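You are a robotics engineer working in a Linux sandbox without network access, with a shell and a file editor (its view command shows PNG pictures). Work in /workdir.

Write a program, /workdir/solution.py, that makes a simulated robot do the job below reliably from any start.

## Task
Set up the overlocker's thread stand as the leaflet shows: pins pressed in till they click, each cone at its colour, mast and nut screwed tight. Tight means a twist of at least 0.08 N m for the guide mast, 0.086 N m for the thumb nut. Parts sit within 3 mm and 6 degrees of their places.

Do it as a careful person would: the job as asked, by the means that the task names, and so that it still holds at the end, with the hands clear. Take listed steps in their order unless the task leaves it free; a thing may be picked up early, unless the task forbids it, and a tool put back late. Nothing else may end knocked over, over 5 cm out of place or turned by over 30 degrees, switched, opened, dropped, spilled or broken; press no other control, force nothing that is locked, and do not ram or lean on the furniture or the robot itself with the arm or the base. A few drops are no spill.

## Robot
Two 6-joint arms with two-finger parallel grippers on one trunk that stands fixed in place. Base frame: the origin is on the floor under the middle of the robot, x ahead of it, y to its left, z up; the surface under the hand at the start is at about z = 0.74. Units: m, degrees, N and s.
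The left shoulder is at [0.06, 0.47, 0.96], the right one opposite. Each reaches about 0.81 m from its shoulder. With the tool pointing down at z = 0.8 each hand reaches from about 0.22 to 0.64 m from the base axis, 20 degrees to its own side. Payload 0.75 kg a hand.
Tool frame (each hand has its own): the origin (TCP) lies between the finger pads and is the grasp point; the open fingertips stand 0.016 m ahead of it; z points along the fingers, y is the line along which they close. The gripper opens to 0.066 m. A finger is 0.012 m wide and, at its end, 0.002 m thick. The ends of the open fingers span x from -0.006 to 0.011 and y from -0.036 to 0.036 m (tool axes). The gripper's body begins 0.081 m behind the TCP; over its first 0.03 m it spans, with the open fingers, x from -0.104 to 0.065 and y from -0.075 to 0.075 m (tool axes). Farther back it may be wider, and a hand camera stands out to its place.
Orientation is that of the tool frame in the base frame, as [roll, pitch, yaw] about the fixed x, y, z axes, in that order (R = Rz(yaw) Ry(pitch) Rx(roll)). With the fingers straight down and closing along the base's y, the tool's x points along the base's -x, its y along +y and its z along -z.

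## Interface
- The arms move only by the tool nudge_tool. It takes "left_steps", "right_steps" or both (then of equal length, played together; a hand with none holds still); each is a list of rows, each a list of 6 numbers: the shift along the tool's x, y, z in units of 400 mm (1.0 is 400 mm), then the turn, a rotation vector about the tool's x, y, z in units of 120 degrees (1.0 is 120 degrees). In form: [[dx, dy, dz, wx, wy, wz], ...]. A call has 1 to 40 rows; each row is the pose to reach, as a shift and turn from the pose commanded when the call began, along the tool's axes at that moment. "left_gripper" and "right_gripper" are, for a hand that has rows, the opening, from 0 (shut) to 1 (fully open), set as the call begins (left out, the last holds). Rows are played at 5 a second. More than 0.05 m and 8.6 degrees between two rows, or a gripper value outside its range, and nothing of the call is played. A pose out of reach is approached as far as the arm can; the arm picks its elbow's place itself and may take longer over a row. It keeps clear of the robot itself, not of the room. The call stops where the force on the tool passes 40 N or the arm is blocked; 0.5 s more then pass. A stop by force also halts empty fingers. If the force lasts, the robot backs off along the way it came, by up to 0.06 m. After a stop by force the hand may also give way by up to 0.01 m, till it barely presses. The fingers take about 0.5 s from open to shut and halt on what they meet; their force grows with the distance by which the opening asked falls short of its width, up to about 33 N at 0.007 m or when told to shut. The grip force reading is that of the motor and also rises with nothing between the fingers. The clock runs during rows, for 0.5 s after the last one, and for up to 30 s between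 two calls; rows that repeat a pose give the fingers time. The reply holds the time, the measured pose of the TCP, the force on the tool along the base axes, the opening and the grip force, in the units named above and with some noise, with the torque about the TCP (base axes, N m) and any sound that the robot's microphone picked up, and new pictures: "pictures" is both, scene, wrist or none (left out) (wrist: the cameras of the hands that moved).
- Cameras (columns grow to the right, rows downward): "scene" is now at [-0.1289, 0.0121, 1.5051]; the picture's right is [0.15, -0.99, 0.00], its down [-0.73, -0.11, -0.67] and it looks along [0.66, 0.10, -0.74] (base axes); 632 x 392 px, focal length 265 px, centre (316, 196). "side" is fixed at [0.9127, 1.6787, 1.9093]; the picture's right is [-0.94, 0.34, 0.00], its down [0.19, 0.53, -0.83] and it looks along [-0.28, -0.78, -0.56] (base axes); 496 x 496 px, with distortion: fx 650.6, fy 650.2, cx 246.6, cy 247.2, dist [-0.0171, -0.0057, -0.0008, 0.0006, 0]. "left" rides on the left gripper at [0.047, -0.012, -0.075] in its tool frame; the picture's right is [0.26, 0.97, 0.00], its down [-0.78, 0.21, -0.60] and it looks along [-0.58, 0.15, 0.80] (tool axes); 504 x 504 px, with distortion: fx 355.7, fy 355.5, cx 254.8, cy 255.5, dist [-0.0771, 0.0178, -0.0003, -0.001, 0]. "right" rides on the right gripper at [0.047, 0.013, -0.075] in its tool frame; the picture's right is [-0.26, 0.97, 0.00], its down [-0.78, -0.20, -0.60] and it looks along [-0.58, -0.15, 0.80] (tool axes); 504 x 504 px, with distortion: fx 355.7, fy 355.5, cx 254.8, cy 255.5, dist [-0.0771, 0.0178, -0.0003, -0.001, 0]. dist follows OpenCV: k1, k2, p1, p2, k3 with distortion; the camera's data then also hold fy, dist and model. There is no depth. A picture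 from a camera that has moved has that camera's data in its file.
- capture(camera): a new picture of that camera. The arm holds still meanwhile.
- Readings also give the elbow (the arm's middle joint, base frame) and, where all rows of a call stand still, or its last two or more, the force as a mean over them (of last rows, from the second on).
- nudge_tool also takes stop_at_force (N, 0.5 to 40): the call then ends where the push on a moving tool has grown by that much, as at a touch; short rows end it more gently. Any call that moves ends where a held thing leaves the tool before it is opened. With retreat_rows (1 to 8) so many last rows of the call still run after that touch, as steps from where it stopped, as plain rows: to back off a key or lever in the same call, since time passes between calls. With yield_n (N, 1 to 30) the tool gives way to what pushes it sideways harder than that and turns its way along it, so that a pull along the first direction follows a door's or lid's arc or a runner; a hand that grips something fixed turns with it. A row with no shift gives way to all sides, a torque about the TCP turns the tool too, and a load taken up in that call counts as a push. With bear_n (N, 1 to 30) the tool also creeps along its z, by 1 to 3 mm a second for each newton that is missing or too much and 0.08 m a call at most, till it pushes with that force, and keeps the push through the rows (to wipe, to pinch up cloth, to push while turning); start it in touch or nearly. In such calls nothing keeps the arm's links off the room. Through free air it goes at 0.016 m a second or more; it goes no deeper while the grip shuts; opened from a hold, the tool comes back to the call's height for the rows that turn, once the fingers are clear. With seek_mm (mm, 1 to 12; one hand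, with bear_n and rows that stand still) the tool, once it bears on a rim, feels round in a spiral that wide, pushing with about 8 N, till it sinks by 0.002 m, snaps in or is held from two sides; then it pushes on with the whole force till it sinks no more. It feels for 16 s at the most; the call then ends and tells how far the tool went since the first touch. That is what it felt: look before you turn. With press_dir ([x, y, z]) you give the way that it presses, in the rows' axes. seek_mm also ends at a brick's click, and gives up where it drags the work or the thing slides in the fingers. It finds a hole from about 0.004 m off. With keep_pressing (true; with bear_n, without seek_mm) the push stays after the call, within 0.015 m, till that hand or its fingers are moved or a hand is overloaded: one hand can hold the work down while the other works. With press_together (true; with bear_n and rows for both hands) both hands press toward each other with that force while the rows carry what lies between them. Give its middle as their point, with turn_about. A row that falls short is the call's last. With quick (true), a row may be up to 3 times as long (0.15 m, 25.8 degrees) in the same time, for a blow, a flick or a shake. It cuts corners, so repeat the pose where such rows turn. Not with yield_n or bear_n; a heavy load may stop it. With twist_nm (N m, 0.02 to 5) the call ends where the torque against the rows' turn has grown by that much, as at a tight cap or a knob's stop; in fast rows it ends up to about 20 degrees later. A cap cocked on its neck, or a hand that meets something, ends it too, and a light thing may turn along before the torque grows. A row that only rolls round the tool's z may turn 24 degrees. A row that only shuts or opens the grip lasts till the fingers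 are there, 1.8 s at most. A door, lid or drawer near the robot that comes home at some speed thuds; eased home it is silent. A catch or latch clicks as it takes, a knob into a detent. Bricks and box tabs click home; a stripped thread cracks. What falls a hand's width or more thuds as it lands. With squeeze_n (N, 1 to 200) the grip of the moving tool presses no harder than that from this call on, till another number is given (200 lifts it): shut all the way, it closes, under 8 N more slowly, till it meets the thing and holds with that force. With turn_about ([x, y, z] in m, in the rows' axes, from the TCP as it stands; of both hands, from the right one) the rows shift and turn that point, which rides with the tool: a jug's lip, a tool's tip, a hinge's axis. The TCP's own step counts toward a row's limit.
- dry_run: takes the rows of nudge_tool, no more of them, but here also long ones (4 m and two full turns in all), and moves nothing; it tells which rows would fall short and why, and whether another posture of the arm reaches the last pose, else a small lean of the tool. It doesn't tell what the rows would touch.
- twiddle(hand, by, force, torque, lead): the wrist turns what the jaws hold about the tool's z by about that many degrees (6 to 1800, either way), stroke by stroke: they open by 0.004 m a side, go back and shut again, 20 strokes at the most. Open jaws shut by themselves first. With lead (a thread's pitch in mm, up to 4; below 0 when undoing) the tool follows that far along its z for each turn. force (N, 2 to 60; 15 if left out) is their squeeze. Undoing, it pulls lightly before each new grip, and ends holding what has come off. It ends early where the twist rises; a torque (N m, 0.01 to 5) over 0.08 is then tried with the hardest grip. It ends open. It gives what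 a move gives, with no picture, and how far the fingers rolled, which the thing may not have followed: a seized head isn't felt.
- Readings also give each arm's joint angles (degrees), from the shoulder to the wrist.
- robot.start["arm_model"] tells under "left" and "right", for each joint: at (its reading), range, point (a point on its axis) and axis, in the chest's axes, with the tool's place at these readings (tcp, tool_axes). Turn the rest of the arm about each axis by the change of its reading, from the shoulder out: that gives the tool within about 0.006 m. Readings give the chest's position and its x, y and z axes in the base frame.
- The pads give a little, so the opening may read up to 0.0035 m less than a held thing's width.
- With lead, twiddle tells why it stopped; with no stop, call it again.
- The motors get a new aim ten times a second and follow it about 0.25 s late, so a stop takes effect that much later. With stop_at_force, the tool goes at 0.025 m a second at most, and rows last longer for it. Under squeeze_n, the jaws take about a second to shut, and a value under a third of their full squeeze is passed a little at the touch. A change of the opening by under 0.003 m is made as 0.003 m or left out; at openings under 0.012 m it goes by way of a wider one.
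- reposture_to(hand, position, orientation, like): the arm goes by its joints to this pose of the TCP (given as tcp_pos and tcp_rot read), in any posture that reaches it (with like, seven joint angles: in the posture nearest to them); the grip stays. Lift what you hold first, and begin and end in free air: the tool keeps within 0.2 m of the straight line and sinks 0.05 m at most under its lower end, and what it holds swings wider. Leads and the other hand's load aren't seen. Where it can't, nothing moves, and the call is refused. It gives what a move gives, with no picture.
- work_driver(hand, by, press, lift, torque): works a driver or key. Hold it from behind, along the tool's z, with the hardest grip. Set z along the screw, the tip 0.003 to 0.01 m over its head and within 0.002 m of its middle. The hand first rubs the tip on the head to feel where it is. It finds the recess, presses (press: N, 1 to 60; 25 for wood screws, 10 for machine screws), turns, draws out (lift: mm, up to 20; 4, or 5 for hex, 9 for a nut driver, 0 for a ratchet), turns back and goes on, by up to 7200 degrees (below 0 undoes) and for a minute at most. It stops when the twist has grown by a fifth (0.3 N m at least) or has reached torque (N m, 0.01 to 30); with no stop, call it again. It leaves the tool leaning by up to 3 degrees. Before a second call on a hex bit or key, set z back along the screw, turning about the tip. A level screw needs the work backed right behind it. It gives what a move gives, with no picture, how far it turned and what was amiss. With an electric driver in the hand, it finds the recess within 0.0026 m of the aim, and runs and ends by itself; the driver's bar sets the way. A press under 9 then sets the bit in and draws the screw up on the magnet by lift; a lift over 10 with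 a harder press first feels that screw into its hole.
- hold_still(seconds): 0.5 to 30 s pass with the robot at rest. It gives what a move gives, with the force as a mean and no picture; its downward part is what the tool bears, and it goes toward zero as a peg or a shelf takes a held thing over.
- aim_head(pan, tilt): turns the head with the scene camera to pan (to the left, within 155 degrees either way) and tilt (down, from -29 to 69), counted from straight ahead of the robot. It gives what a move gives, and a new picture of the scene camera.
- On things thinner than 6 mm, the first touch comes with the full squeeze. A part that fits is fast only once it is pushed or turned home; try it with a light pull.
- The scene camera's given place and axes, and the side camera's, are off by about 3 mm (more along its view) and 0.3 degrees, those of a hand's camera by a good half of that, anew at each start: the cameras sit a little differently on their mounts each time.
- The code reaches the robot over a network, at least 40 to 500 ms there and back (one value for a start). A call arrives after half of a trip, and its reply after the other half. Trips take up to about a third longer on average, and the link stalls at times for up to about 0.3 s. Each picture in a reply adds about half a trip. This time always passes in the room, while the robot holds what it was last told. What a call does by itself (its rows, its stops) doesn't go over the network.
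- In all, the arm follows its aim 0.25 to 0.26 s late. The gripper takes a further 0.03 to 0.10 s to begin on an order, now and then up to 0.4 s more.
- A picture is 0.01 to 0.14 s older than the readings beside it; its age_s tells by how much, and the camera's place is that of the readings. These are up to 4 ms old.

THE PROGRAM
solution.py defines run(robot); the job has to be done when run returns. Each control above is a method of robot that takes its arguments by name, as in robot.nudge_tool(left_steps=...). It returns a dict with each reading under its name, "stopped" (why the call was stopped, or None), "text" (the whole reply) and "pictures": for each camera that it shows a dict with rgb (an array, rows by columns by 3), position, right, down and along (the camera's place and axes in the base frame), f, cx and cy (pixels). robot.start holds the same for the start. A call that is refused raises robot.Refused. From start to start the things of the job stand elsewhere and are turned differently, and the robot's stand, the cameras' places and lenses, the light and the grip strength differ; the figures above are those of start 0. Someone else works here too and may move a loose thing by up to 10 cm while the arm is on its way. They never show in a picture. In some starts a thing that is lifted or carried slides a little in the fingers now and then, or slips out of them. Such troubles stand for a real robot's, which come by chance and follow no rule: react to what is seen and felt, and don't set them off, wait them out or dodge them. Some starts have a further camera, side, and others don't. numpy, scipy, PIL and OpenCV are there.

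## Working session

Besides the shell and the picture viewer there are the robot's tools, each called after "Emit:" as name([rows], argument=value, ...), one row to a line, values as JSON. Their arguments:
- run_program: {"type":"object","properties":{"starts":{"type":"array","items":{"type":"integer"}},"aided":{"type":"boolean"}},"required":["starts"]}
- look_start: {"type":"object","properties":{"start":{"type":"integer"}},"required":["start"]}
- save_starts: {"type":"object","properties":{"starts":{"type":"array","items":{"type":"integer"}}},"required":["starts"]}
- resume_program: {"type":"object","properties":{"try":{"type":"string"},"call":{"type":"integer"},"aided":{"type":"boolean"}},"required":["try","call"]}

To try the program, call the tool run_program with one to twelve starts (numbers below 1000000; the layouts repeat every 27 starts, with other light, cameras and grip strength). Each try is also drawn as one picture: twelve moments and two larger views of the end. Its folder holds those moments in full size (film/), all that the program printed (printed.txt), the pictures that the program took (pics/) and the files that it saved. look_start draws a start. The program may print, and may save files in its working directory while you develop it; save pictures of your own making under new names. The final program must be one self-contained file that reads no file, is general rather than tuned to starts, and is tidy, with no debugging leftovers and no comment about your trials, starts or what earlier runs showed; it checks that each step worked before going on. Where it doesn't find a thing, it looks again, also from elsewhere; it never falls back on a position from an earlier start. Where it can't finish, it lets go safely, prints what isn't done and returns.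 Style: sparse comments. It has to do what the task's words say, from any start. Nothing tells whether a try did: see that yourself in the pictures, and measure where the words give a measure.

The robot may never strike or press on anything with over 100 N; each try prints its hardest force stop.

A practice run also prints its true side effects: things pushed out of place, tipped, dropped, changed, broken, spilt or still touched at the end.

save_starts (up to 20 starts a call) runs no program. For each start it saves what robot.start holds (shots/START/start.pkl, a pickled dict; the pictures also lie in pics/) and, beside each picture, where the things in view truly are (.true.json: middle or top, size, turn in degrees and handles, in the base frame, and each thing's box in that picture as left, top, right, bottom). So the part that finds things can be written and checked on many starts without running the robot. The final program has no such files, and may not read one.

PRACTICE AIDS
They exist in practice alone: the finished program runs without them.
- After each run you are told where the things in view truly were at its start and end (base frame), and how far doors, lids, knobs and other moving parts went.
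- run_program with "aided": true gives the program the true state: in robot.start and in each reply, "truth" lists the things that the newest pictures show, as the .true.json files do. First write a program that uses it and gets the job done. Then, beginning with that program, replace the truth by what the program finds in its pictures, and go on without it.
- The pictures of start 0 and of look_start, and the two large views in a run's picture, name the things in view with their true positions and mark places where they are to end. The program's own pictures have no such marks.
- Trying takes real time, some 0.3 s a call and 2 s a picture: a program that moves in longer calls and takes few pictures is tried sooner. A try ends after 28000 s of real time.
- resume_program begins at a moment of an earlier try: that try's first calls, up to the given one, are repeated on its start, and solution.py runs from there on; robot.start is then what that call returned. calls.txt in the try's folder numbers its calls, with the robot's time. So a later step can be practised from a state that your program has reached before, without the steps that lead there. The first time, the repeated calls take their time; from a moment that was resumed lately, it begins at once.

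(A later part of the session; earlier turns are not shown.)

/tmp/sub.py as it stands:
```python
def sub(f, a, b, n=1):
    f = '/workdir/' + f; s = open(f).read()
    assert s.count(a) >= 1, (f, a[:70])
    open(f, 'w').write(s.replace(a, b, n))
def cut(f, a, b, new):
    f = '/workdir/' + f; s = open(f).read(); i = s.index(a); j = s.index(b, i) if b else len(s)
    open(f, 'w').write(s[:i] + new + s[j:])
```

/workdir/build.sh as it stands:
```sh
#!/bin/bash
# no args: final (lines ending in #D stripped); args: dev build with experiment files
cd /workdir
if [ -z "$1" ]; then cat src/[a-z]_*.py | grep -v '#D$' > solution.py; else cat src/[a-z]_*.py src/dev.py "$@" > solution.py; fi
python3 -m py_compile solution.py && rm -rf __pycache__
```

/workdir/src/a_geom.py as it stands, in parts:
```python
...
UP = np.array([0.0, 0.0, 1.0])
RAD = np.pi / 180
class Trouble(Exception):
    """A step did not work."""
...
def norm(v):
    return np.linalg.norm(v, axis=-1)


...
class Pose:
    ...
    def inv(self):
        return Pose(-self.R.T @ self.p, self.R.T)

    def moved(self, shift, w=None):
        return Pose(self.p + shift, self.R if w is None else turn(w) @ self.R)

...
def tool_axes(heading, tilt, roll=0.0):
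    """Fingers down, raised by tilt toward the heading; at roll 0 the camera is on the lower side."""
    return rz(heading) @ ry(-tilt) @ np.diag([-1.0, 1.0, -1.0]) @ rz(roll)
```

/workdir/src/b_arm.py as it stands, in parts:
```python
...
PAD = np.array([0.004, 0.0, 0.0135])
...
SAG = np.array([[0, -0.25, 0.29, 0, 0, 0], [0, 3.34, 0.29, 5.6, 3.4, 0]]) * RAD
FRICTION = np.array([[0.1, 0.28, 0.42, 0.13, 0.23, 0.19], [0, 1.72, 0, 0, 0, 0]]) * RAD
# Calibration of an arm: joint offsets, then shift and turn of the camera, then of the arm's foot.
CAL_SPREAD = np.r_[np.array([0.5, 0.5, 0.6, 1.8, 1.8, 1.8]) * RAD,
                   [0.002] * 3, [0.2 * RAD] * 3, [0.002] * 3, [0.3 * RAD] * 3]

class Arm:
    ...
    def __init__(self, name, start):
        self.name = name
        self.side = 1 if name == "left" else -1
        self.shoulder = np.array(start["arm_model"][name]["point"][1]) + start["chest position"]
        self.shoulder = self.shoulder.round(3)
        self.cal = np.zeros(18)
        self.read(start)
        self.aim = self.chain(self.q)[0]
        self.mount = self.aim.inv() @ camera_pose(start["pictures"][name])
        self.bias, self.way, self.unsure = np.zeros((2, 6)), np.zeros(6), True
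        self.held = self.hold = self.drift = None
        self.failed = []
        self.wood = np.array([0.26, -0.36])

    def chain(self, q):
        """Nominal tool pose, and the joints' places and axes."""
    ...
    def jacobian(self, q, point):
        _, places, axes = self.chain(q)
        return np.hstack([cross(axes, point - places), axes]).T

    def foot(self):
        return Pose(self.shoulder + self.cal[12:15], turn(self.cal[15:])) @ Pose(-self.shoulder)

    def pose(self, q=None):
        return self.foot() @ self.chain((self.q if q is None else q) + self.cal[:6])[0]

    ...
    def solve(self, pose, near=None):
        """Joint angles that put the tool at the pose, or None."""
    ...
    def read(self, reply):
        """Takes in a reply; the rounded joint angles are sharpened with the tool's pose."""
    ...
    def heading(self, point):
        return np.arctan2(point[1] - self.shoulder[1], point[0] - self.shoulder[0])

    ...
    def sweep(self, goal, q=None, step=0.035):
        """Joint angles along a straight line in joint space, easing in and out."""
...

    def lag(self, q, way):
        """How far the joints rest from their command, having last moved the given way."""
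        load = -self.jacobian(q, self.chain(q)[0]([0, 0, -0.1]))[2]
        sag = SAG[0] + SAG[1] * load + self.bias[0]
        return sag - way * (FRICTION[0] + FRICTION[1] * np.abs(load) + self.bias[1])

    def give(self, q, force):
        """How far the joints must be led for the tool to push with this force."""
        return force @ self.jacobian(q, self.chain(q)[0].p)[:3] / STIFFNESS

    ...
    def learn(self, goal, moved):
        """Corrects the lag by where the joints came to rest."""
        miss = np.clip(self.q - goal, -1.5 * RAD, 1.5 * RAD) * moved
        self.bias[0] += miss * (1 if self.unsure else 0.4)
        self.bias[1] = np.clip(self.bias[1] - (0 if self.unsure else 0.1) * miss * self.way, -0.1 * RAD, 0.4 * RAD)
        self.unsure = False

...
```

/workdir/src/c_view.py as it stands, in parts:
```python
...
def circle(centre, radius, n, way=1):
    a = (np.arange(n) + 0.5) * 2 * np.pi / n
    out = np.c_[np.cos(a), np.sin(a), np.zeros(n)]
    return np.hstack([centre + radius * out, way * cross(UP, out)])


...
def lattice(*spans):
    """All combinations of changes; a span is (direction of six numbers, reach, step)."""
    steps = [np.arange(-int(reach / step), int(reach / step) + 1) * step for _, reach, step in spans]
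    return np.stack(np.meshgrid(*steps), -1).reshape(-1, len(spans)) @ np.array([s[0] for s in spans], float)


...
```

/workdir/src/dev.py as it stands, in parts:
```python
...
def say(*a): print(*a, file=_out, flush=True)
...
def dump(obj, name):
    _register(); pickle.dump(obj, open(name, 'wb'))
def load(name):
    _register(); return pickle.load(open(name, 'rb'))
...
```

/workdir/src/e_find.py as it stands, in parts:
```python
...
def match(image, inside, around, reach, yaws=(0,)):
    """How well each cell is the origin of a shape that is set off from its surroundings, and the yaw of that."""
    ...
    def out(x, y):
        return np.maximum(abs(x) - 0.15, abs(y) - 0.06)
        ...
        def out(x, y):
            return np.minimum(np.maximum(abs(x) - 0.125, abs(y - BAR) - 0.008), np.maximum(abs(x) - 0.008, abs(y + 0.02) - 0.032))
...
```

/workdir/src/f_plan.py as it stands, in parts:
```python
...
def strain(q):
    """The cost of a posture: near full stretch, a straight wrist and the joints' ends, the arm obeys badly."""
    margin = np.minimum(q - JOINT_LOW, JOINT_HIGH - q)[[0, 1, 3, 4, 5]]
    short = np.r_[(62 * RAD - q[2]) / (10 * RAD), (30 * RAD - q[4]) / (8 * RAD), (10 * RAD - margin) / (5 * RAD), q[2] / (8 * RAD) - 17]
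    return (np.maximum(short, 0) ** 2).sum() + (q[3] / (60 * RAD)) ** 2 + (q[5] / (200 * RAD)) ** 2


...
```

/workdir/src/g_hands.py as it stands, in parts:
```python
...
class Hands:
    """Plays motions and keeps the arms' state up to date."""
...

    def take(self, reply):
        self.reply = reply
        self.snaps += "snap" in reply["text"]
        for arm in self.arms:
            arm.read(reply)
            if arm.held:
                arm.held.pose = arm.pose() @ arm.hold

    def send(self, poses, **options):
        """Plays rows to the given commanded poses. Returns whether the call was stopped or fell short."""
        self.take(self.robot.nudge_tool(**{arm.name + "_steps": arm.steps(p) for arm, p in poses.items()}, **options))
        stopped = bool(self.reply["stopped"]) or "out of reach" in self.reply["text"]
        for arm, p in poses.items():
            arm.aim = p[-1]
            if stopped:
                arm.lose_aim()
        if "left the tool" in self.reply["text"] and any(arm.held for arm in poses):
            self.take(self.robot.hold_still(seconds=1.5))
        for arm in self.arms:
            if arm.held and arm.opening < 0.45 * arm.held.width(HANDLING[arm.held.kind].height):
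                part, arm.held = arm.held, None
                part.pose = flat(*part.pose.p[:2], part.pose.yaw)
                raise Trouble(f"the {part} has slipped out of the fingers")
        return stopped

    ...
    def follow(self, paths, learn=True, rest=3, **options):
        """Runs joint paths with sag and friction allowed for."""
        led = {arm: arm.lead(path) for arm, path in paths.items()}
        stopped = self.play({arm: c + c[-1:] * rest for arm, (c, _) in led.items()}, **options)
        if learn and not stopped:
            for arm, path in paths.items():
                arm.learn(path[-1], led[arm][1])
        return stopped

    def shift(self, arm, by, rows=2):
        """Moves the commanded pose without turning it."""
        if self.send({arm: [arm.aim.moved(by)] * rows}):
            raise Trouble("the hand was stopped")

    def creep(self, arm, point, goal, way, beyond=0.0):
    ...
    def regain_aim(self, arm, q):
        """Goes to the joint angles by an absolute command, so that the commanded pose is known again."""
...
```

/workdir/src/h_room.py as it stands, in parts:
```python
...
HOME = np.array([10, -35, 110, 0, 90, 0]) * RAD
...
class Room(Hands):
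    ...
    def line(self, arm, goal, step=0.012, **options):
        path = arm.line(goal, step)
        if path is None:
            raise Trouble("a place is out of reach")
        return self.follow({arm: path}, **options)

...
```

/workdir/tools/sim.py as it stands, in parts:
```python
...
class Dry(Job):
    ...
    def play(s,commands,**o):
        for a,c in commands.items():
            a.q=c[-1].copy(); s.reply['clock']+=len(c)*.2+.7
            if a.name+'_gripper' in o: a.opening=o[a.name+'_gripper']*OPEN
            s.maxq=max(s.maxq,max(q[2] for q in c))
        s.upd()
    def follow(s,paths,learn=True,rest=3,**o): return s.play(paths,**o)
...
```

```bash
cd /workdir
cat > tools/e61.py <<'E'
def main(robot):
    J = Hands(robot); a = J.left; b = J.right
    for arm in J.arms: J.regain_aim(arm, HOME)
    P = Pose((0.45, 0.15, 0.93), tool_axes(a.heading([0.45, 0.15]), 35 * RAD))
    J.follow({a: a.sweep(a.solve(P))})
    u = a.solve(a.foot() @ a.aim); LOG = []
    def go(du, rows=1):
        nonlocal u
        u = u + np.array(du) * RAD
        J.play({a: [u] * rows}); LOG.append((J.reply['clock'], u.copy(), a.q.copy(), {k: v for k, v in J.reply.items() if k.startswith('left')}))
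    s = np.array([1, 1, -1, 1, -1, 1.0])
    for k in range(6): go(s * 0.6)
    for step in (0.03, 0.08, 0.2):
        for k in range(16): go(s * step)
    for j in (1, 2, 4, 0, 3):
        for k in range(4): go(s * 0.3)
        for k in range(10): go(s * 0.1 * np.eye(6)[j])
    rng = np.random.default_rng(0)
    for k in range(40): go(s * rng.uniform(0, 0.25, 6))
    for k in range(8): go(-s * 0.6)
    u0 = u + s * np.array([.11, .95, .42, .14, .23, .19]) * RAD
    for k in range(30):
        v = u0 + rng.uniform(-1, 1, 6) * np.array([.1, .8, .35, 0, 0, 0]) * RAD
        go((v - u) / RAD)
        for i in range(3): go(np.zeros(6))
    pickle.dump(LOG, open('id.pkl', 'wb'))
E
./build.sh tools/e61.py
```

```text
(no output)
```

Emit:
run_program(starts=[0], aided=true)

```text
start 0: the program ran to its end; ended at 253 s after 295 calls; force stops 0; side effects: none; picture: runs/049_start0/film.png
truly, at the start (base frame, m): stand base middle [0.416, 0.091, 0.756], turned -89.0 degrees; cone holder middle [0.255, 0.361, 0.757], turned 75.0 degrees; overlock cone middle [0.638, -0.231, 0.792], turned 67.0 degrees; cone holder middle [0.59, 0.125, 0.757], turned -62.0 degrees; overlock cone middle [0.37, -0.193, 0.792], turned -140.0 degrees; cone holder middle [0.271, 0.171, 0.757], turned -123.0 degrees; overlock cone middle [0.393, -0.352, 0.792], turned 162.0 degrees; cone holder middle [0.264, -0.054, 0.757], turned 76.0 degrees; overlock cone middle [0.516, -0.202, 0.792], turned 60.0 degrees; thread guide middle [0.368, 0.443, 0.753], turned -85.0 degrees; spool pin middle [0.52, 0.47, 0.791], turned -62.0 degrees; spool pin middle [0.539, 0.435, 0.791], turned -62.0 degrees; spool pin middle [0.557, 0.399, 0.791], turned -62.0 degrees; spool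 pin middle [0.576, 0.364, 0.791], turned -62.0 degrees; guide mast middle [0.598, 0.322, 0.858], turned -62.0 degrees; thumb nut middle [0.274, -0.198, 0.75], turned 167.0 degrees
truly, at the end (base frame, m): stand base middle [0.416, 0.091, 0.756], turned -89.0 degrees; cone holder middle [0.255, 0.361, 0.757], turned 75.0 degrees; overlock cone middle [0.638, -0.231, 0.792], turned 67.0 degrees; cone holder middle [0.59, 0.125, 0.757], turned -62.0 degrees; overlock cone middle [0.37, -0.193, 0.792], turned -140.0 degrees; cone holder middle [0.271, 0.171, 0.757], turned -123.0 degrees; overlock cone middle [0.393, -0.352, 0.792], turned 162.0 degrees; cone holder middle [0.264, -0.054, 0.757], turned 76.0 degrees; overlock cone middle [0.516, -0.202, 0.792], turned 60.0 degrees; thread guide middle [0.368, 0.443, 0.753], turned -85.0 degrees; spool pin middle [0.52, 0.47, 0.791], turned -62.0 degrees; spool pin middle [0.539, 0.435, 0.791], turned -62.0 degrees; spool pin middle [0.557, 0.399, 0.791], turned -62.0 degrees; spool pin middle [0.576, 0.364, 0.791], turned -62.0 degrees; guide mast middle [0.598, 0.322, 0.858], turned -62.0 degrees; thumb nut middle [0.274, -0.198, 0.75], turned 167.0 degrees
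```

```bash
cd /workdir; cat runs/049_start0/out.txt | head -5; cat > /tmp/p.py <<'E'
import pickle,numpy as np,cv2
L=pickle.load(open('/workdir/runs/049_start0/id.pkl','rb'))
t=np.array([l[0] for l in L]); u=np.degrees([l[1] for l in L]); q=np.degrees([l[2] for l in L])
print(np.diff(t).mean(),len(t))
W=1800;H=190; im=np.full((6*H,W,3),255,np.uint8)
for j in range(6):
    e=u[:,j]-q[:,j]; lo,hi=e.min()-.05,e.max()+.05
    pts=np.c_[np.arange(len(e))/len(e)*W,j*H+H-(e-lo)/(hi-lo)*H].astype(np.int32)
    for y in np.arange(np.ceil(lo*10),hi*10):
        yy=int(j*H+H-(y/10-lo)/(hi-lo)*H); cv2.line(im,(0,yy),(W,yy),(200,200,200) if y%5 else (120,120,255))
    cv2.polylines(im,[pts],False,(0,0,0)); [cv2.circle(im,tuple(p.tolist()),2,(255,0,0),-1) for p in pts]
    cv2.putText(im,'j%d %.2f..%.2f'%(j+1,lo,hi),(5,j*H+15),0,.5,(0,100,0))
for k in (6,22,38,54,68,82,96,110,124,164,172): cv2.line(im,(int(k/len(t)*W),0),(int(k/len(t)*W),6*H),(0,200,0))
cv2.imwrite('/workdir/v/a.png',im)
E
python3 /tmp/p.py
```

```text
0.8422680412371135 292
```

View /workdir/v/a.png

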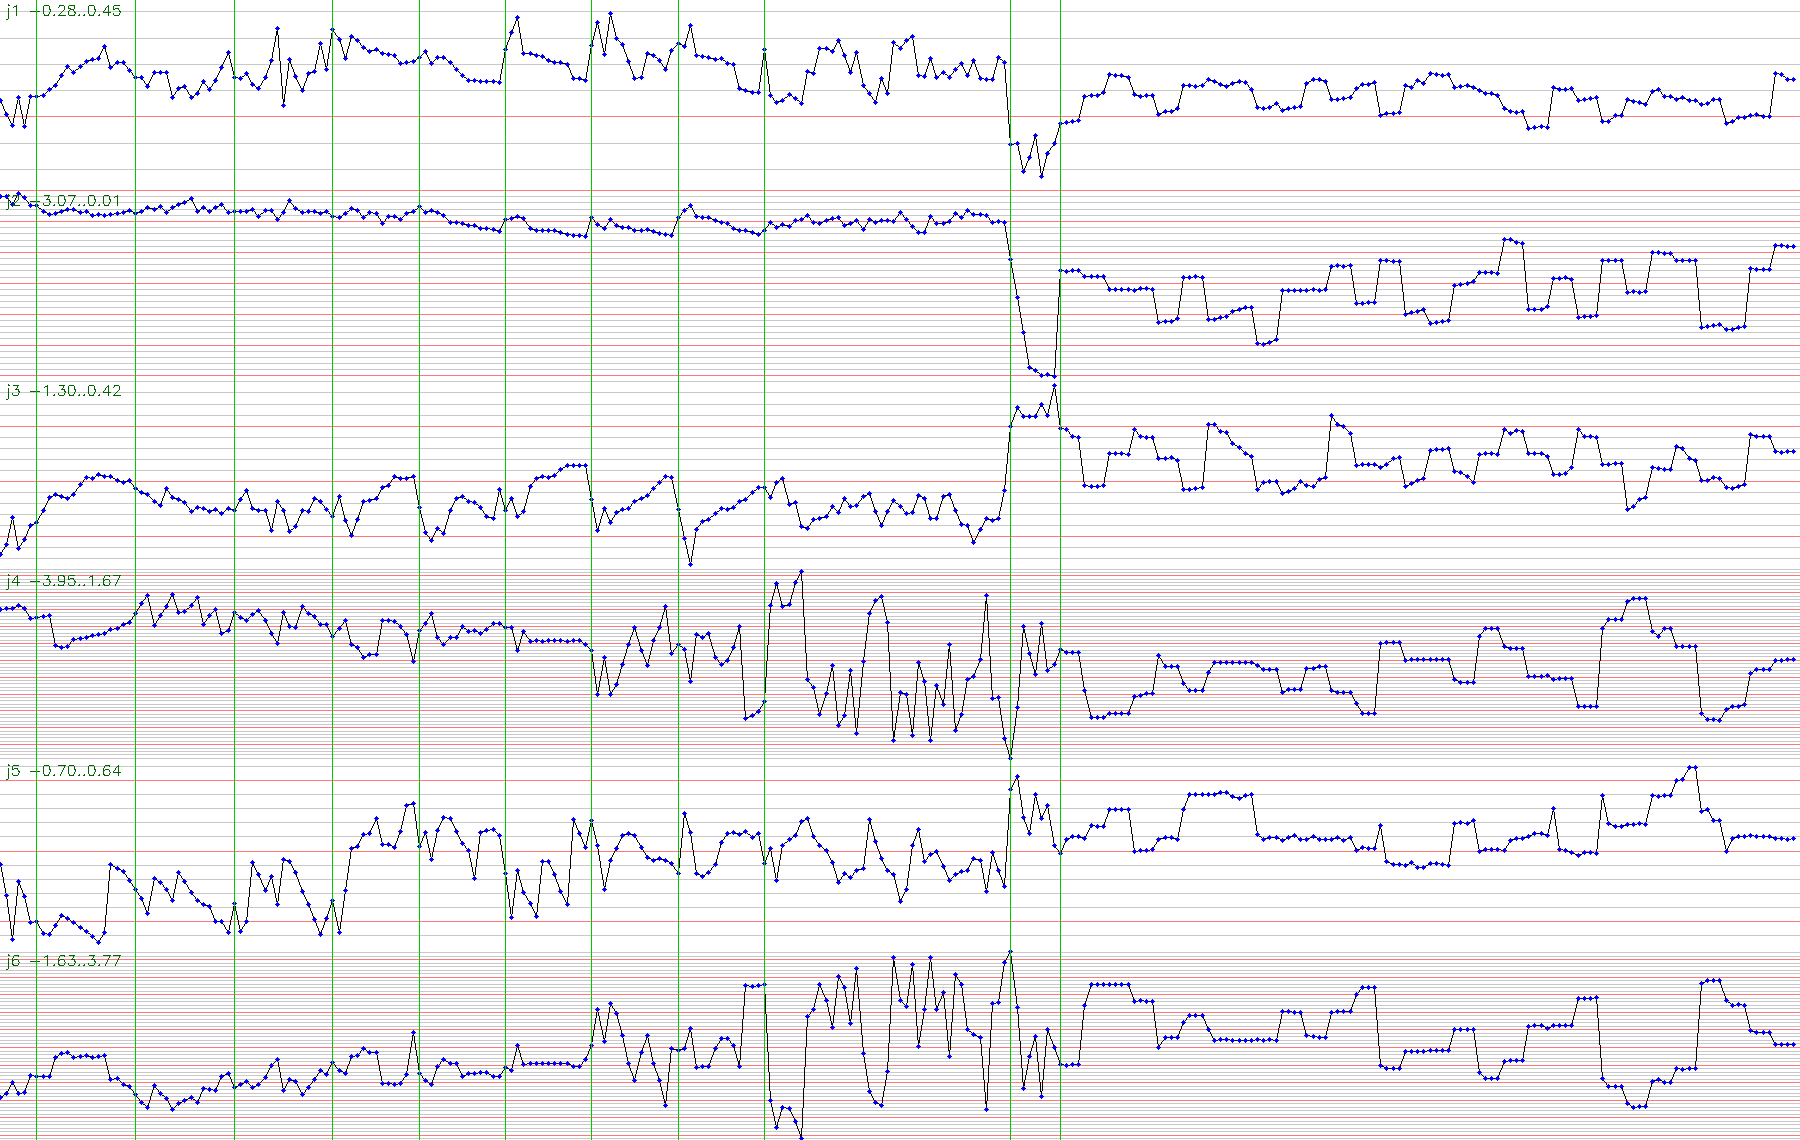

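```bash
cd /workdir && cat > tools/tries.py <<'E'
import re,glob,sys,numpy as np
def vec(s): return np.array([float(x) for x in s.split()])
rows=[]
for d in sorted(glob.glob('/workdir/runs/'+sys.argv[1])):
    L=open(d+'/out.txt').read().split('\n'); kind=None; cr=[]; T=None; nv=0; n=0
    for l in L:
        if l.startswith('STEP put'): kind=l.split()[2]; n=0
        m=re.match(r'  held \d.*T:([-\d.]+),([-\d.]+),z([-\d.]+)',l)
        if m: T=np.array([float(x) for x in m.groups()])
        if l.startswith('  held'): cr=[]
        m=re.match(r'      creep \[(.*?)\]',l)
        if m: cr.append(vec(m.group(1)))
        m=re.match(r'  try \[(.*?)\]',l)
        if m and cr:
            c=np.array(cr); up=c[c[:,2]<-0.9]; end=vec(m.group(1))
            last=up[-1] if len(up) else c[0]
            rows.append((d[-7:],kind,n,last,T,end,len(c))); n+=1
for kind in sys.argv[2].split(','):
    R=[r for r in rows if r[1]==kind]
    ok=np.array([-9<r[5][2]<-2.7 for r in R]); h=np.array([np.linalg.norm(r[3][:2]) for r in R]); tot=np.array([np.linalg.norm(r[3][:2]-r[4][:2]) if r[4] is not None else 0 for r in R])
    print(kind,len(R),'ok',ok.sum(),'first tries',sum(r[2]==0 for r in R),sum(o for r,o in zip(R,ok) if r[2]==0),'control miss med %.2f 80%% %.2f'%(np.median(h),np.percentile(h,80)),'early stop',sum(r[5][2]>2 for r in R))
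    for lo,hi in ((0,.5),(.5,.8),(.8,1.2),(1.2,1.8),(1.8,9)):
        m=(h>=lo)&(h<hi); k=(tot>=lo)&(tot<hi); print('   ',lo,hi,'control: %d/%d'%(ok[m].sum(),m.sum()),' with vision: %d/%d'%(ok[k].sum(),k.sum()))
    if len(sys.argv)>3:
        for r in R: print(r[0],r[2],r[3],r[4],r[5],r[6])
E
python3 tools/tries.py '047_*' mast,pin,holder,cone,guide,nut; python3 tools/tries.py '047_start38' pin v | tail -16;  awk '/kept 38$/,/  try/' runs/047_start38/out.txt | cut -c1-100; awk '/kept 14$/,/  try/' runs/047_start38/out.txt | cut -c1-100;  awk '/kept 32$/,/  try/' runs/047_start38/out.txt | cut -c1-100
```

```text
mast 33 ok 9 first tries 11 4 control miss med 1.37 80% 4.25 early stop 7
    0 0.5 control: 2/4  with vision: 1/1
    0.5 0.8 control: 3/4  with vision: 3/5
    0.8 1.2 control: 2/6  with vision: 1/5
    1.2 1.8 control: 1/3  with vision: 2/5
    1.8 9 control: 1/16  with vision: 2/17
pin 96 ok 40 first tries 43 28 control miss med 0.95 80% 2.01 early stop 21
    0 0.5 control: 9/18  with vision: 4/8
    0.5 0.8 control: 14/22  with vision: 5/15
    0.8 1.2 control: 8/17  with vision: 8/15
    1.2 1.8 control: 4/14  with vision: 10/17
    1.8 9 control: 5/25  with vision: 13/40
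holder 27 ok 24 first tries 24 21 control miss med 0.63 80% 1.15 early stop 2
    0 0.5 control: 11/12  with vision: 5/5
    0.5 0.8 control: 5/6  with vision: 2/3
    0.8 1.2 control: 4/5  with vision: 7/9
    1.2 1.8 control: 3/3  with vision: 8/8
    1.8 9 control: 1/1  with vision: 2/2
cone 21 ok 20 first tries 20 19 control miss med 0.48 80% 1.08 early stop 0
    0 0.5 control: 11/11  with vision: 3/4
    0.5 0.8 control: 2/3  with vision: 5/5
    0.8 1.2 control: 4/4  with vision: 5/5
    1.2 1.8 control: 3/3  with vision: 2/2
    1.8 9 control: 0/0  with vision: 5/5
guide 6 ok 5 first tries 5 4 control miss med 0.37 80% 0.49 early stop 0
    0 0.5 control: 5/6  with vision: 0/0
    0.5 0.8 control: 0/0  with vision: 2/2
    0.8 1.2 control: 0/0  with vision: 3/3
    1.2 1.8 control: 0/0  with vision: 0/1
    1.8 9 control: 0/0  with vision: 0/0
nut 7 ok 5 first tries 5 4 control miss med 0.57 80% 0.64 early stop 0
    0 0.5 control: 2/2  with vision: 3/4
    0.5 0.8 control: 3/4  with vision: 1/1
    0.8 1.2 control: 0/0  with vision: 1/1
    1.2 1.8 control: 0/0  with vision: 0/0
    1.8 9 control: 0/1  with vision: 0/1
    1.2 1.8 control: 0/2  with vision: 2/3
    1.8 9 control: 0/1  with vision: 0/1
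start38 0 [ -0.02   0.24 -10.51] [ 0.  -0.3  0.3] [ 0.02 -0.24 10.51] 10
start38 1 [-0.77  1.15 -2.58] [ 0.6 -0.2 -0.3] [ 0.85 -0.04 -1.55] 8
start38 2 [-0.29 -0.02 -0.92] [ 0.1 -0.9 -0.5] [ 2.76 -1.    0.25] 11
start38 3 [ 0.34 -0.88 -1.35] [-0.7 -0.3 -2.8] [ 0.16 -0.88 -3.15] 12
start38 0 [ 0.07  0.63 -1.51] [ 0.3  0.3 -0.4] [ 0.67 -0.37 -4.24] 9
start38 0 [-0.69  0.27 -1.09] [ 0.5  0.8 -1.8] [-0.17 -3.33 -4.06] 11
start38 0 [-0.27  0.91 -1.16] [ 0.1 -0.1 -0.4] [ 1.1  -0.81 -0.88] 13
start38 1 [ 0.2   0.71 -2.3 ] [-0.   1.  -2.9] [ 0.57 -1.19 -1.48] 9
start38 2 [ 0.3  -0.14 -1.43] [ 0.4 -0.7 -0.3] [ 2.97 -3.27  0.02] 11
start38 3 [-0.42  1.15 -2.77] [0.1 0.5 2.3] [ 0.36 -0.    0.05] 10
start38 4 [ 0.45  0.24 -0.92] [ 0.4 -0.   0.2] [ 1.94 -0.76 -0.05] 11
start38 5 [ 0.36  0.41 -1.28] [ 1.   0.3 -1. ] [ 2.31 -1.32  0.68] 10
start38 6 [-1.65  1.1  -2.65] [-0.   1.7 -3.3] [ 1.65 -1.1   2.65] 10
start38 7 [ 0.21  0.13 -1.13] [-0.2  1.6 -2.6] [ 1.16 -1.67 -2.77] 10
    kept 38
      creep [ 0.95 -1.3  -8.04] -8.0
      creep [ 0.97 -1.34 -7.8 ] -6.0
      creep [ 0.78 -0.63 -5.89] -5.8
      creep [ 0.59  0.54 -4.94] -3.9
      creep [-0.17  1.26 -3.28] -2.9
      creep [ 0.36  0.41 -1.28] -1.3
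      creep [ 0.25  0.11 -0.54] 0.7
      creep [-0.33  0.41 -0.57] 2.7
      creep [-1.8   1.22 -0.67] 4.7
      creep [-2.31  1.32 -0.68] 6.7
  try [ 2.31 -1.32  0.68] [-1.5 -0.5 12. ]
    kept 14
      creep [ 1.69  2.56 -9.54] -9.5
      creep [ 1.06  1.41 -7.82] -7.5
      creep [ 0.32  0.24 -5.39] -5.8
      creep [ 0.44  0.2  -4.27] -3.4
      creep [ 0.2   0.26 -3.7 ] -2.3
      creep [-0.37  1.07 -3.41] -1.7
      creep [-0.29 -0.02 -0.92] -1.4
      creep [-0.87  0.54 -0.31] 0.6
      creep [-1.26  0.75 -0.36] 2.6
      creep [-2.45  0.97 -0.19] 4.6
      creep [-2.76  1.   -0.25] 6.6
  try [ 2.76 -1.    0.25] [ 0.4 -3.7  8.5]
    kept 32
      creep [  0.59  -0.6  -11.35] -11.3
      creep [  0.61  -0.62 -11.2 ] -9.3
      creep [ 0.8  -1.22 -8.53] -9.2
      creep [ 0.86 -1.22 -5.96] -6.5
      creep [ 0.75 -0.95 -3.86] -4.0
      creep [ 0.3  -0.14 -1.43] -1.9
      creep [-0.19  0.35 -0.71] 0.1
      creep [-0.75  1.77 -0.48] 2.1
      creep [-1.39  2.04 -0.34] 4.1
      creep [-2.62  3.17 -0.14] 6.1
      creep [-2.97  3.27 -0.02] 8.1
  try [ 2.97 -3.27  0.02] [-4.2  8.4  7.5]
```

```bash
cd /workdir && grep -h "  try\|  press\|snap\|tamp" runs/047_start38/out.txt runs/047_start27/out.txt | grep -B1 -A0 "press\|snap\|tamp" | grep -v "^--" | cut -c1-110 | head -48; echo; grep -h "  try\|  press\|snap\|tamp\|  sits pin" runs/047_start40/out.txt | cut -c1-120 | sed -n 2,34p
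```

```text
  try [ 0.16 -0.88 -3.15] [-6.2 10.8  7.2]
  press 3.0 [ 0.44  0.31 -2.56] [-0.1  -0.04] [-0.3  1.4  7.2]
  press 5.5 [ 0.28  0.22 -3.81] [-0.41 -0.25] [ 0.4 -2.2 10.1]
  press 8.0 [-0.23 -0.11 -5.64] [-0.61 -0.41] [-3.1  7.3 10.5]
    HEARD 293 heard: snap
  press 10.5 [-0.6   0.12 -9.04] [-0.44 -0.33] [-5.9 11.3 16. ]
  try [ 0.67 -0.37 -4.24] [-0.7 -1.2  5.7]
  press 3.0 [-0.37  0.13 -3.48] [0.26 0.47] [-0.5 -0.4  5.2]
  press 5.5 [-0.26  0.77 -5.35] [0.52 0.38] [-1.6 -0.3  9. ]
    HEARD 329 heard: snap
  press 8.0 [ -0.97   1.6  -10.15] [ 0.7  -0.16] [-3.2  4.4 10. ]
  try [-0.17 -3.33 -4.06] [ 0.9 -1.4  6.2]
  press 3.0 [-0.72 -2.38 -1.84] [0.52 1.97] [-1.1 -0.2  6.2]
  press 5.5 [-0.7  -2.21 -3.06] [1.02 3.63] [ 0.3 -2.6  9.1]
  press 8.0 [-0.62 -0.35 -4.36] [1.52 5.18] [ 0.9 -3.1 12. ]
    HEARD 369 heard: snap
  press 10.5 [-0.53  1.53 -7.86] [1.95 5.42] [ 2.  -2.8  9.7]
  try [ 1.16 -1.67 -2.77] [0.1 0.8 6.1]
  press 3.0 [-0.27 -0.84 -5.44] [-0.26  2.24] [  4.2 -13.3   9. ]
  press 5.5 [-0.34 -0.35 -5.94] [-0.07  2.83] [-0.8  0.7  8.2]
    HEARD 533 heard: snap
  press 8.0 [-0.54  0.33 -9.08] [0.17 3.08] [ 3.8 -7.3 11.1]
  try [-0.48  0.07 -4.47] [-0.4  0.2  5.5]
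  press 3.0 [-1.42 -0.04 -2.61] [0.71 0.27] [-3.1  0.6  6. ]
  press 5.5 [-1.25 -0.05 -4.55] [1.7 0.3] [-3.4  1.3  7.6]
  press 8.0 [-0.95  0.32 -7.28] [2.58 0.33] [-7.2  2.6  7.8]
    HEARD 184 heard: snap
  press 10.5 [ -1.09   0.45 -10.06] [3.24 0.11] [-5.3  0.9  8.8]
  try [ 0.18  0.2  -3.61] [ 1.  -0.7  5.4]
  press 3.0 [-0.19  0.61 -2.11] [ 0.02 -0.08] [-0.1  1.4  6.7]
  press 5.5 [-0.76  1.07 -4.91] [ 0.15 -0.51] [-3.4  3.3  7.9]
  press 8.0 [-0.65  1.37 -6.39] [ 0.69 -1.25] [-1.5  2.1 11.9]
    HEARD 220 heard: snap
  press 10.5 [ -1.     2.25 -10.72] [ 1.14 -2.21] [-4.8  6.1 11.5]
  try [ 0.64  0.01 -3.72] [ 0.3 -1.9  5.7]
  press 3.0 [-0.96  0.31 -4.09] [0.53 0.14] [-4.4  6.6  5.7]
  press 5.5 [-0.67  0.19 -5.64] [ 1.2  -0.08] [-4.2  2.9 10.7]
    HEARD 258 heard: snap
  press 8.0 [ -1.84   1.08 -10.55] [ 1.67 -0.21] [-6.1  6.   8.6]
  try [ 0.83 -0.43 -5.31] [ 0.1 -1.5  4.9]
  press 3.0 [ 0.18  0.15 -3.71] [-0.15  0.12] [ 2.1 -3.5  8. ]
  press 5.5 [ -2.06   1.54 -11.02] [-0.28  0.01] [-1.6  1.9  6.5]
  press 8.0 [ -2.52   2.43 -13.97] [ 1.17 -1.06] [-5.1  6.2  8.7]
tamp 0.2 left 5
  press 3.0 [-1.17  0.29 -0.1 ] [ 0.83 -0.24] [ 4.4 -6.2 -0.3]
  press 5.5 [-1.35  1.52  0.03] [ 1.65 -0.44] [-5.9  8.5 -1.7]
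  press 8.0 [-1.61  1.55 -2.21] [ 2.6 -1.5] [-10.1  13.7   0.9]
  press 10.5 [-1.97  2.09 -6.79] [ 3.73 -2.59] [-9.3 13.   2.3]

  try [-0.28  0.08 -4.  ] [-9.3 11.3  2.7]
  press 3.0 [ 0.17 -0.62 -4.63] [-0.24  0.51] [ 4.9 -5.   6.7]
  press 5.5 [-0.41 -0.16 -5.58] [-0.36  0.94] [ 3.7 -2.7  9.5]
    HEARD 226 heard: snap
  press 8.0 [-1.11  0.47 -9.23] [-0.07  1.06] [ 4.5 -3.1 10.4]
  sits pin 75 0.79 [ 0.11 -0.12  1.16] [-0.33 -0.72 -0.  ] T:-0.0,0.1,z-0.2,tilt1/0.8
  try [ 0.3   0.04 -3.54] [ 2.1 -2.2  5. ]
  press 3.0 [ 0.18  0.45 -2.04] [-0.33 -0.04] [-2.   1.1  6.6]
  press 5.5 [-0.47  0.98 -5.71] [-0.46 -0.35] [-4.8  4.8  9.3]
    HEARD 262 heard: snap
  press 8.0 [ -1.34   1.69 -11.21] [-0.13 -1.04] [-5.   4.9 13.9]
  sits pin 73 0.78 [0.17 0.02 0.02] [-0.97 -0.95 -0.  ] T:0.2,0.5,z-0.0,tilt1/1.4
  try [ 2.77 -2.17 -0.53] [-5.5  7.1  6.3]
  try [ 2.08 -1.87 11.11] [ 7.9 -9.3 -0.7]
  try [ 2.66 -3.   -0.01] [ 1.2 -0.3  6.6]
  try [ 1.23 -2.25 11.29] [ 0.2 -0.5  0.5]
  try [ 2.13 -0.74 -1.08] [ 3.7 -3.9  1.4]
  try [ 1.63 -1.51 -0.3 ] [-2.1  3.9  8.1]
  try [ 0.85 -0.22  1.76] [ 6.2 -8.7 -0.6]
  try [ 1.93 -2.27 -0.63] [-4.1  4.6  5.8]
  sits pin 85 0.6 [ 0.42  0.15 11.06] [ 3.31  1.56 -0.04] T:-0.0,-3.8,z39.0,tilt1/3.7
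  sits pin 51 0.24 [-0.07  0.59 10.78] [2.03 1.2  0.  ] T:71.6,4.4,z-9.7,tilt0/2.4
  sits pin 85 0.6 [ 0.42  0.15 11.06] [ 3.31  1.56 -0.04] T:1.0,-3.8,z41.0,tilt1/3.7
  sits pin 51 0.24 [-0.07  0.59 10.78] [2.03 1.2  0.  ] T:71.6,4.4,z-9.7,tilt0/2.4
  sits pin 85 0.6 [ 0.42  0.15 11.06] [ 3.31  1.56 -0.04] T:1.0,-3.8,z42.0,tilt1/3.7
  sits pin 51 0.24 [-0.07  0.59 10.78] [2.03 1.2  0.  ] T:71.6,4.4,z-9.7,tilt0/2.4
tamp 5.4 left 30
TROUBLE press pin 3 home : a place is out of reach @ tamp/move/route 430
  sits pin 77 0.51 [-0.03 -0.05 11.3 ] [ 3.73  2.23 -0.03] T:0.9,-3.2,z43.8,tilt1/4.3
  sits pin 43 0.2 [ 0.03  0.23 11.41] [ 1.96 -0.82  0.  ] T:73.1,4.7,z-10.4,tilt0/2.1
  sits pin 80 0.45 [ 0.01 -0.21 10.83] [ 4.11  2.18 -0.04] T:0.9,-2.8,z45.3,tilt1/4.6
  sits pin 48 0.23 [-0.01  0.26  9.89] [ 1.82 -1.3  -0.01] T:73.5,4.6,z-8.9,tilt0/2.2
  sits pin 54 0.38 [0.08 0.87 8.37] [-0.68  2.29 -0.01] T:0.8,-7.6,z48.7,tilt1/2.4
```

```bash
cd /workdir && cat tools/sub.py && python3 - <<'E'
import sys; sys.path.insert(0,'tools')
from sub import *
sub('src/b_arm.py','''FRICTION = np.array([[0.1, 0.28, 0.42, 0.13, 0.23, 0.19], [0, 1.72, 0, 0, 0, 0]]) * RAD
''','''FRICTION = np.array([[0.1, 0.28, 0.42, 0.13, 0.23, 0.19], [0, 1.72, 0, 0, 0, 0]]) * RAD
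# Within its dead band a joint still creeps toward its command, with this time constant.
CREEP = np.array([11, 36, 8.5, 25, 10, 25])
''')
sub('src/b_arm.py','''        self.bias, self.way, self.unsure = np.zeros((2, 6)), np.zeros(6), True
''','''        self.bias, self.way, self.wound, self.unsure = np.zeros((2, 6)), np.zeros(6), np.zeros(6), True
''')
cut('src/b_arm.py','    def lag(self, q, way):','    def give(self, q, force):','''    def lever(self, q):
        return -self.jacobian(q, self.chain(q)[0]([0, 0, -0.1]))[2]

    def band(self, q):
        return FRICTION[0] + FRICTION[1] * np.abs(self.lever(q)) + self.bias[1]

    def lag(self, q, way):
        """How far the joints rest from their command, having last moved the given way."""
        return SAG[0] + SAG[1] * self.lever(q) + self.bias[0] - way * self.band(q)

    def led_by(self, shifts):
        """How far shifts of the commanded pose lead the joints."""
        return shifts @ np.linalg.inv(self.jacobian(self.q, self.pose().p)).T[:3]

    def shift_for(self, point, motion, way, seconds):
        """The shift of the commanded pose that best gives a point of the tool this motion, most of all across the way."""
        band, J, best = self.band(self.q), self.jacobian(self.q, self.pose()(point))[:3], np.zeros(3)
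        for step in (0.001, 0.0002):
            shifts = best + lattice((X, 8 * step, step), (Y, 8 * step, step), (Z, 8 * step, step))[:, :3]
            led = self.wound + self.led_by(shifts)
            miss = (led - np.clip(led, -band, band) * (1 - seconds / CREEP)) @ J.T - motion
            best = shifts[np.argmin(norm(miss) ** 2 - 0.85 * (miss @ way) ** 2 + 0.002 * norm(shifts) ** 2)]
        return best

''')
cut('src/g_hands.py','    def take(self, reply):','    def send(','''    def take(self, reply):
        self.reply = reply
        self.snaps += "snap" in reply["text"]
        for arm in self.arms:
            before = arm.q
            arm.read(reply)
            arm.wound = np.clip(arm.wound - arm.q + before, -arm.band(arm.q), arm.band(arm.q))
            if arm.held:
                arm.held.pose = arm.pose() @ arm.hold

''')
sub('src/g_hands.py','''        if learn and not stopped:
            for arm, path in paths.items():
                arm.learn(path[-1], led[arm][1])
''','''        for arm, path in paths.items():
            arm.wound = np.where(led[arm][1], 0.9 * arm.way * arm.band(arm.q), arm.wound)
            if learn and not stopped:
                arm.learn(path[-1], led[arm][1])
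''')
sub('src/g_hands.py','''        if self.send({arm: [arm.aim.moved(by)] * rows}):
            raise Trouble("the hand was stopped")
''','''        before, arm.wound = arm.q, arm.wound + arm.led_by(by)
        if self.send({arm: [arm.aim.moved(by)] * rows}):
            raise Trouble("the hand was stopped")
        arm.wound = np.where(abs(arm.q - before) > 0.11 * RAD, np.sign(arm.q - before) * arm.band(arm.q), arm.wound)
''')
E
cat > tools/e62.py <<'E'
def creep2(self, arm, point, goal, way, beyond=0.0, fine=False, rows=1, gain=0.8, slow=0.0004):
    owed, patience, seconds, log = 0, 12 * fine, 0.7 + 0.2 * rows, []
    while True:
        miss = goal - arm.pose()(point)
        ahead = miss @ way
        drift = miss - way * ahead
        log.append((miss * 1e3, arm.wound / RAD, arm.q / RAD))
        if ahead + beyond < 0.0005 or owed > 0.003 + max(ahead, 0) or len(log) > 50:
            return log
        step = min(ahead + beyond, np.clip(0.5 * (abs(ahead) - 0.0012), slow, 0.003) if fine else 0.003)
        if patience and 0.001 < ahead < 0.002 and norm(drift) > 0.0003:
            step, patience = ahead - 0.0015, patience - 1
        before = arm.pose()(point)
        by = arm.shift_for(point, gain * drift + way * step, way, seconds)
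        self.shift(arm, by, rows)
        log[-1] += (by * 1e3,)
        owed = max(0.9 * owed + step - (arm.pose()(point) - before) @ way, 0)
def main(robot):
    J = Hands(robot); rng = np.random.default_rng(int(robot.start['left_tcp_pos'][0] * 1e4))
    for arm in J.arms: J.regain_aim(arm, HOME)
    a = J.left; LOG = []
    for k in range(5):
        while True:
            p = np.array([rng.uniform(.33, .58), rng.uniform(0.0, .25), 0.93])
            P = Pose(p, tool_axes(a.heading(p) + rng.uniform(-.6, .6), rng.choice([25, 35, 45]) * RAD)); q = a.solve(P)
            if q is not None and strain(q) < 3: break
        point = P.inv()(P(PAD) - UP * 0.074); goal = P(point)
        J.follow({a: a.sweep(a.solve(P.moved(UP * 0.03)))})
        for mode in ({}, dict(rows=2)):
            J.follow({a: a.line(P.moved(UP * 0.022 + rng.normal(0, 0.001, 3)), 0.008)})
            J.take(robot.hold_still(seconds=6))
            J.follow({a: a.line(P.moved(UP * 0.013), 0.008)})
            log = creep2(J, a, point, goal, -UP, 0.004, True, **mode); LOG.append((mode, log))
            say(mode, (q / RAD).round(), len(log), ' '.join('%.1f/%.1f' % (-l[0][2], norm(l[0][:2])) for l in log))
    pickle.dump(LOG, open('id.pkl', 'wb'))
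E
./build.sh tools/e62.py
```

```text
def sub(f, a, b, n=1):
    f = '/workdir/' + f; s = open(f).read()
    assert s.count(a) >= 1, (f, a[:70])
    open(f, 'w').write(s.replace(a, b, n))
def cut(f, a, b, new):
    f = '/workdir/' + f; s = open(f).read(); i = s.index(a); j = s.index(b, i) if b else len(s)
    open(f, 'w').write(s[:i] + new + s[j:])
```

Emit:
run_program(starts=[0,1], aided=true)

```text
start 0: the program ran to its end; ended at 469 s after 415 calls; force stops 0; side effects: none; picture: runs/050_start0/film.png
truly, at the start (base frame, m): stand base middle [0.416, 0.091, 0.756], turned -89.0 degrees; cone holder middle [0.255, 0.361, 0.757], turned 75.0 degrees; overlock cone middle [0.638, -0.231, 0.792], turned 67.0 degrees; cone holder middle [0.59, 0.125, 0.757], turned -62.0 degrees; overlock cone middle [0.37, -0.193, 0.792], turned -140.0 degrees; cone holder middle [0.271, 0.171, 0.757], turned -123.0 degrees; overlock cone middle [0.393, -0.352, 0.792], turned 162.0 degrees; cone holder middle [0.264, -0.054, 0.757], turned 76.0 degrees; overlock cone middle [0.516, -0.202, 0.792], turned 60.0 degrees; thread guide middle [0.368, 0.443, 0.753], turned -85.0 degrees; spool pin middle [0.52, 0.47, 0.791], turned -62.0 degrees; spool pin middle [0.539, 0.435, 0.791], turned -62.0 degrees; spool pin middle [0.557, 0.399, 0.791], turned -62.0 degrees; spool pin middle [0.576, 0.364, 0.791], turned -62.0 degrees; guide mast middle [0.598, 0.322, 0.858], turned -62.0 degrees; thumb nut middle [0.274, -0.198, 0.75], turned 167.0 degrees
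truly, at the end (base frame, m): stand base middle [0.416, 0.091, 0.756], turned -89.0 degrees; cone holder middle [0.255, 0.361, 0.757], turned 75.0 degrees; overlock cone middle [0.638, -0.231, 0.792], turned 67.0 degrees; cone holder middle [0.59, 0.125, 0.757], turned -62.0 degrees; overlock cone middle [0.37, -0.193, 0.792], turned -140.0 degrees; cone holder middle [0.271, 0.171, 0.757], turned -123.0 degrees; overlock cone middle [0.393, -0.352, 0.792], turned 162.0 degrees; cone holder middle [0.264, -0.054, 0.757], turned 76.0 degrees; overlock cone middle [0.516, -0.202, 0.792], turned 60.0 degrees; thread guide middle [0.368, 0.443, 0.753], turned -85.0 degrees; spool pin middle [0.52, 0.47, 0.791], turned -62.0 degrees; spool pin middle [0.539, 0.435, 0.791], turned -62.0 degrees; spool pin middle [0.557, 0.399, 0.791], turned -62.0 degrees; spool pin middle [0.576, 0.364, 0.791], turned -62.0 degrees; guide mast middle [0.598, 0.322, 0.858], turned -62.0 degrees; thumb nut middle [0.274, -0.198, 0.75], turned 167.0 degrees

start 1: the program ran to its end; ended at 401 s after 347 calls; force stops 0; side effects: none; picture: runs/050_start1/film.png
truly, at the start (base frame, m): stand base middle [0.428, -0.122, 0.756], turned -91.0 degrees; cone holder middle [0.574, -0.198, 0.757], turned 100.0 degrees; overlock cone middle [0.531, -0.491, 0.792], turned -144.0 degrees; cone holder middle [0.284, -0.03, 0.757], turned -166.0 degrees; overlock cone middle [0.455, -0.369, 0.792], turned -57.0 degrees; cone holder middle [0.302, -0.125, 0.757], turned 108.0 degrees; overlock cone middle [0.383, -0.548, 0.792], turned 65.0 degrees; cone holder middle [0.308, -0.402, 0.757], turned -150.0 degrees; overlock cone middle [0.62, -0.362, 0.792], turned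 145.0 degrees; thread guide middle [0.289, 0.304, 0.746], turned 85.0 degrees; spool pin middle [0.582, 0.167, 0.791], turned -89.0 degrees; spool pin middle [0.583, 0.127, 0.791], turned -89.0 degrees; spool pin middle [0.584, 0.087, 0.791], turned -89.0 degrees; spool pin middle [0.585, 0.047, 0.791], turned -89.0 degrees; guide mast middle [0.586, -0.001, 0.858], turned -89.0 degrees; thumb nut middle [0.32, -0.251, 0.75], turned 74.0 degrees
truly, at the end (base frame, m): stand base middle [0.428, -0.122, 0.756], turned -91.0 degrees; cone holder middle [0.574, -0.198, 0.757], turned 100.0 degrees; overlock cone middle [0.531, -0.491, 0.792], turned -144.0 degrees; cone holder middle [0.284, -0.03, 0.757], turned -166.0 degrees; overlock cone middle [0.455, -0.369, 0.792], turned -57.0 degrees; cone holder middle [0.302, -0.125, 0.757], turned 108.0 degrees; overlock cone middle [0.383, -0.548, 0.792], turned 65.0 degrees; cone holder middle [0.308, -0.402, 0.757], turned -150.0 degrees; overlock cone middle [0.62, -0.362, 0.792], turned 145.0 degrees; thread guide middle [0.289, 0.304, 0.746], turned 85.0 degrees; spool pin middle [0.582, 0.167, 0.791], turned -89.0 degrees; spool pin middle [0.583, 0.127, 0.791], turned -89.0 degrees; spool pin middle [0.584, 0.087, 0.791], turned -89.0 degrees; spool pin middle [0.585, 0.047, 0.791], turned -89.0 degrees; guide mast middle [0.586, -0.001, 0.858], turned -89.0 degrees; thumb nut middle [0.32, -0.251, 0.75], turned 74.0 degrees
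```

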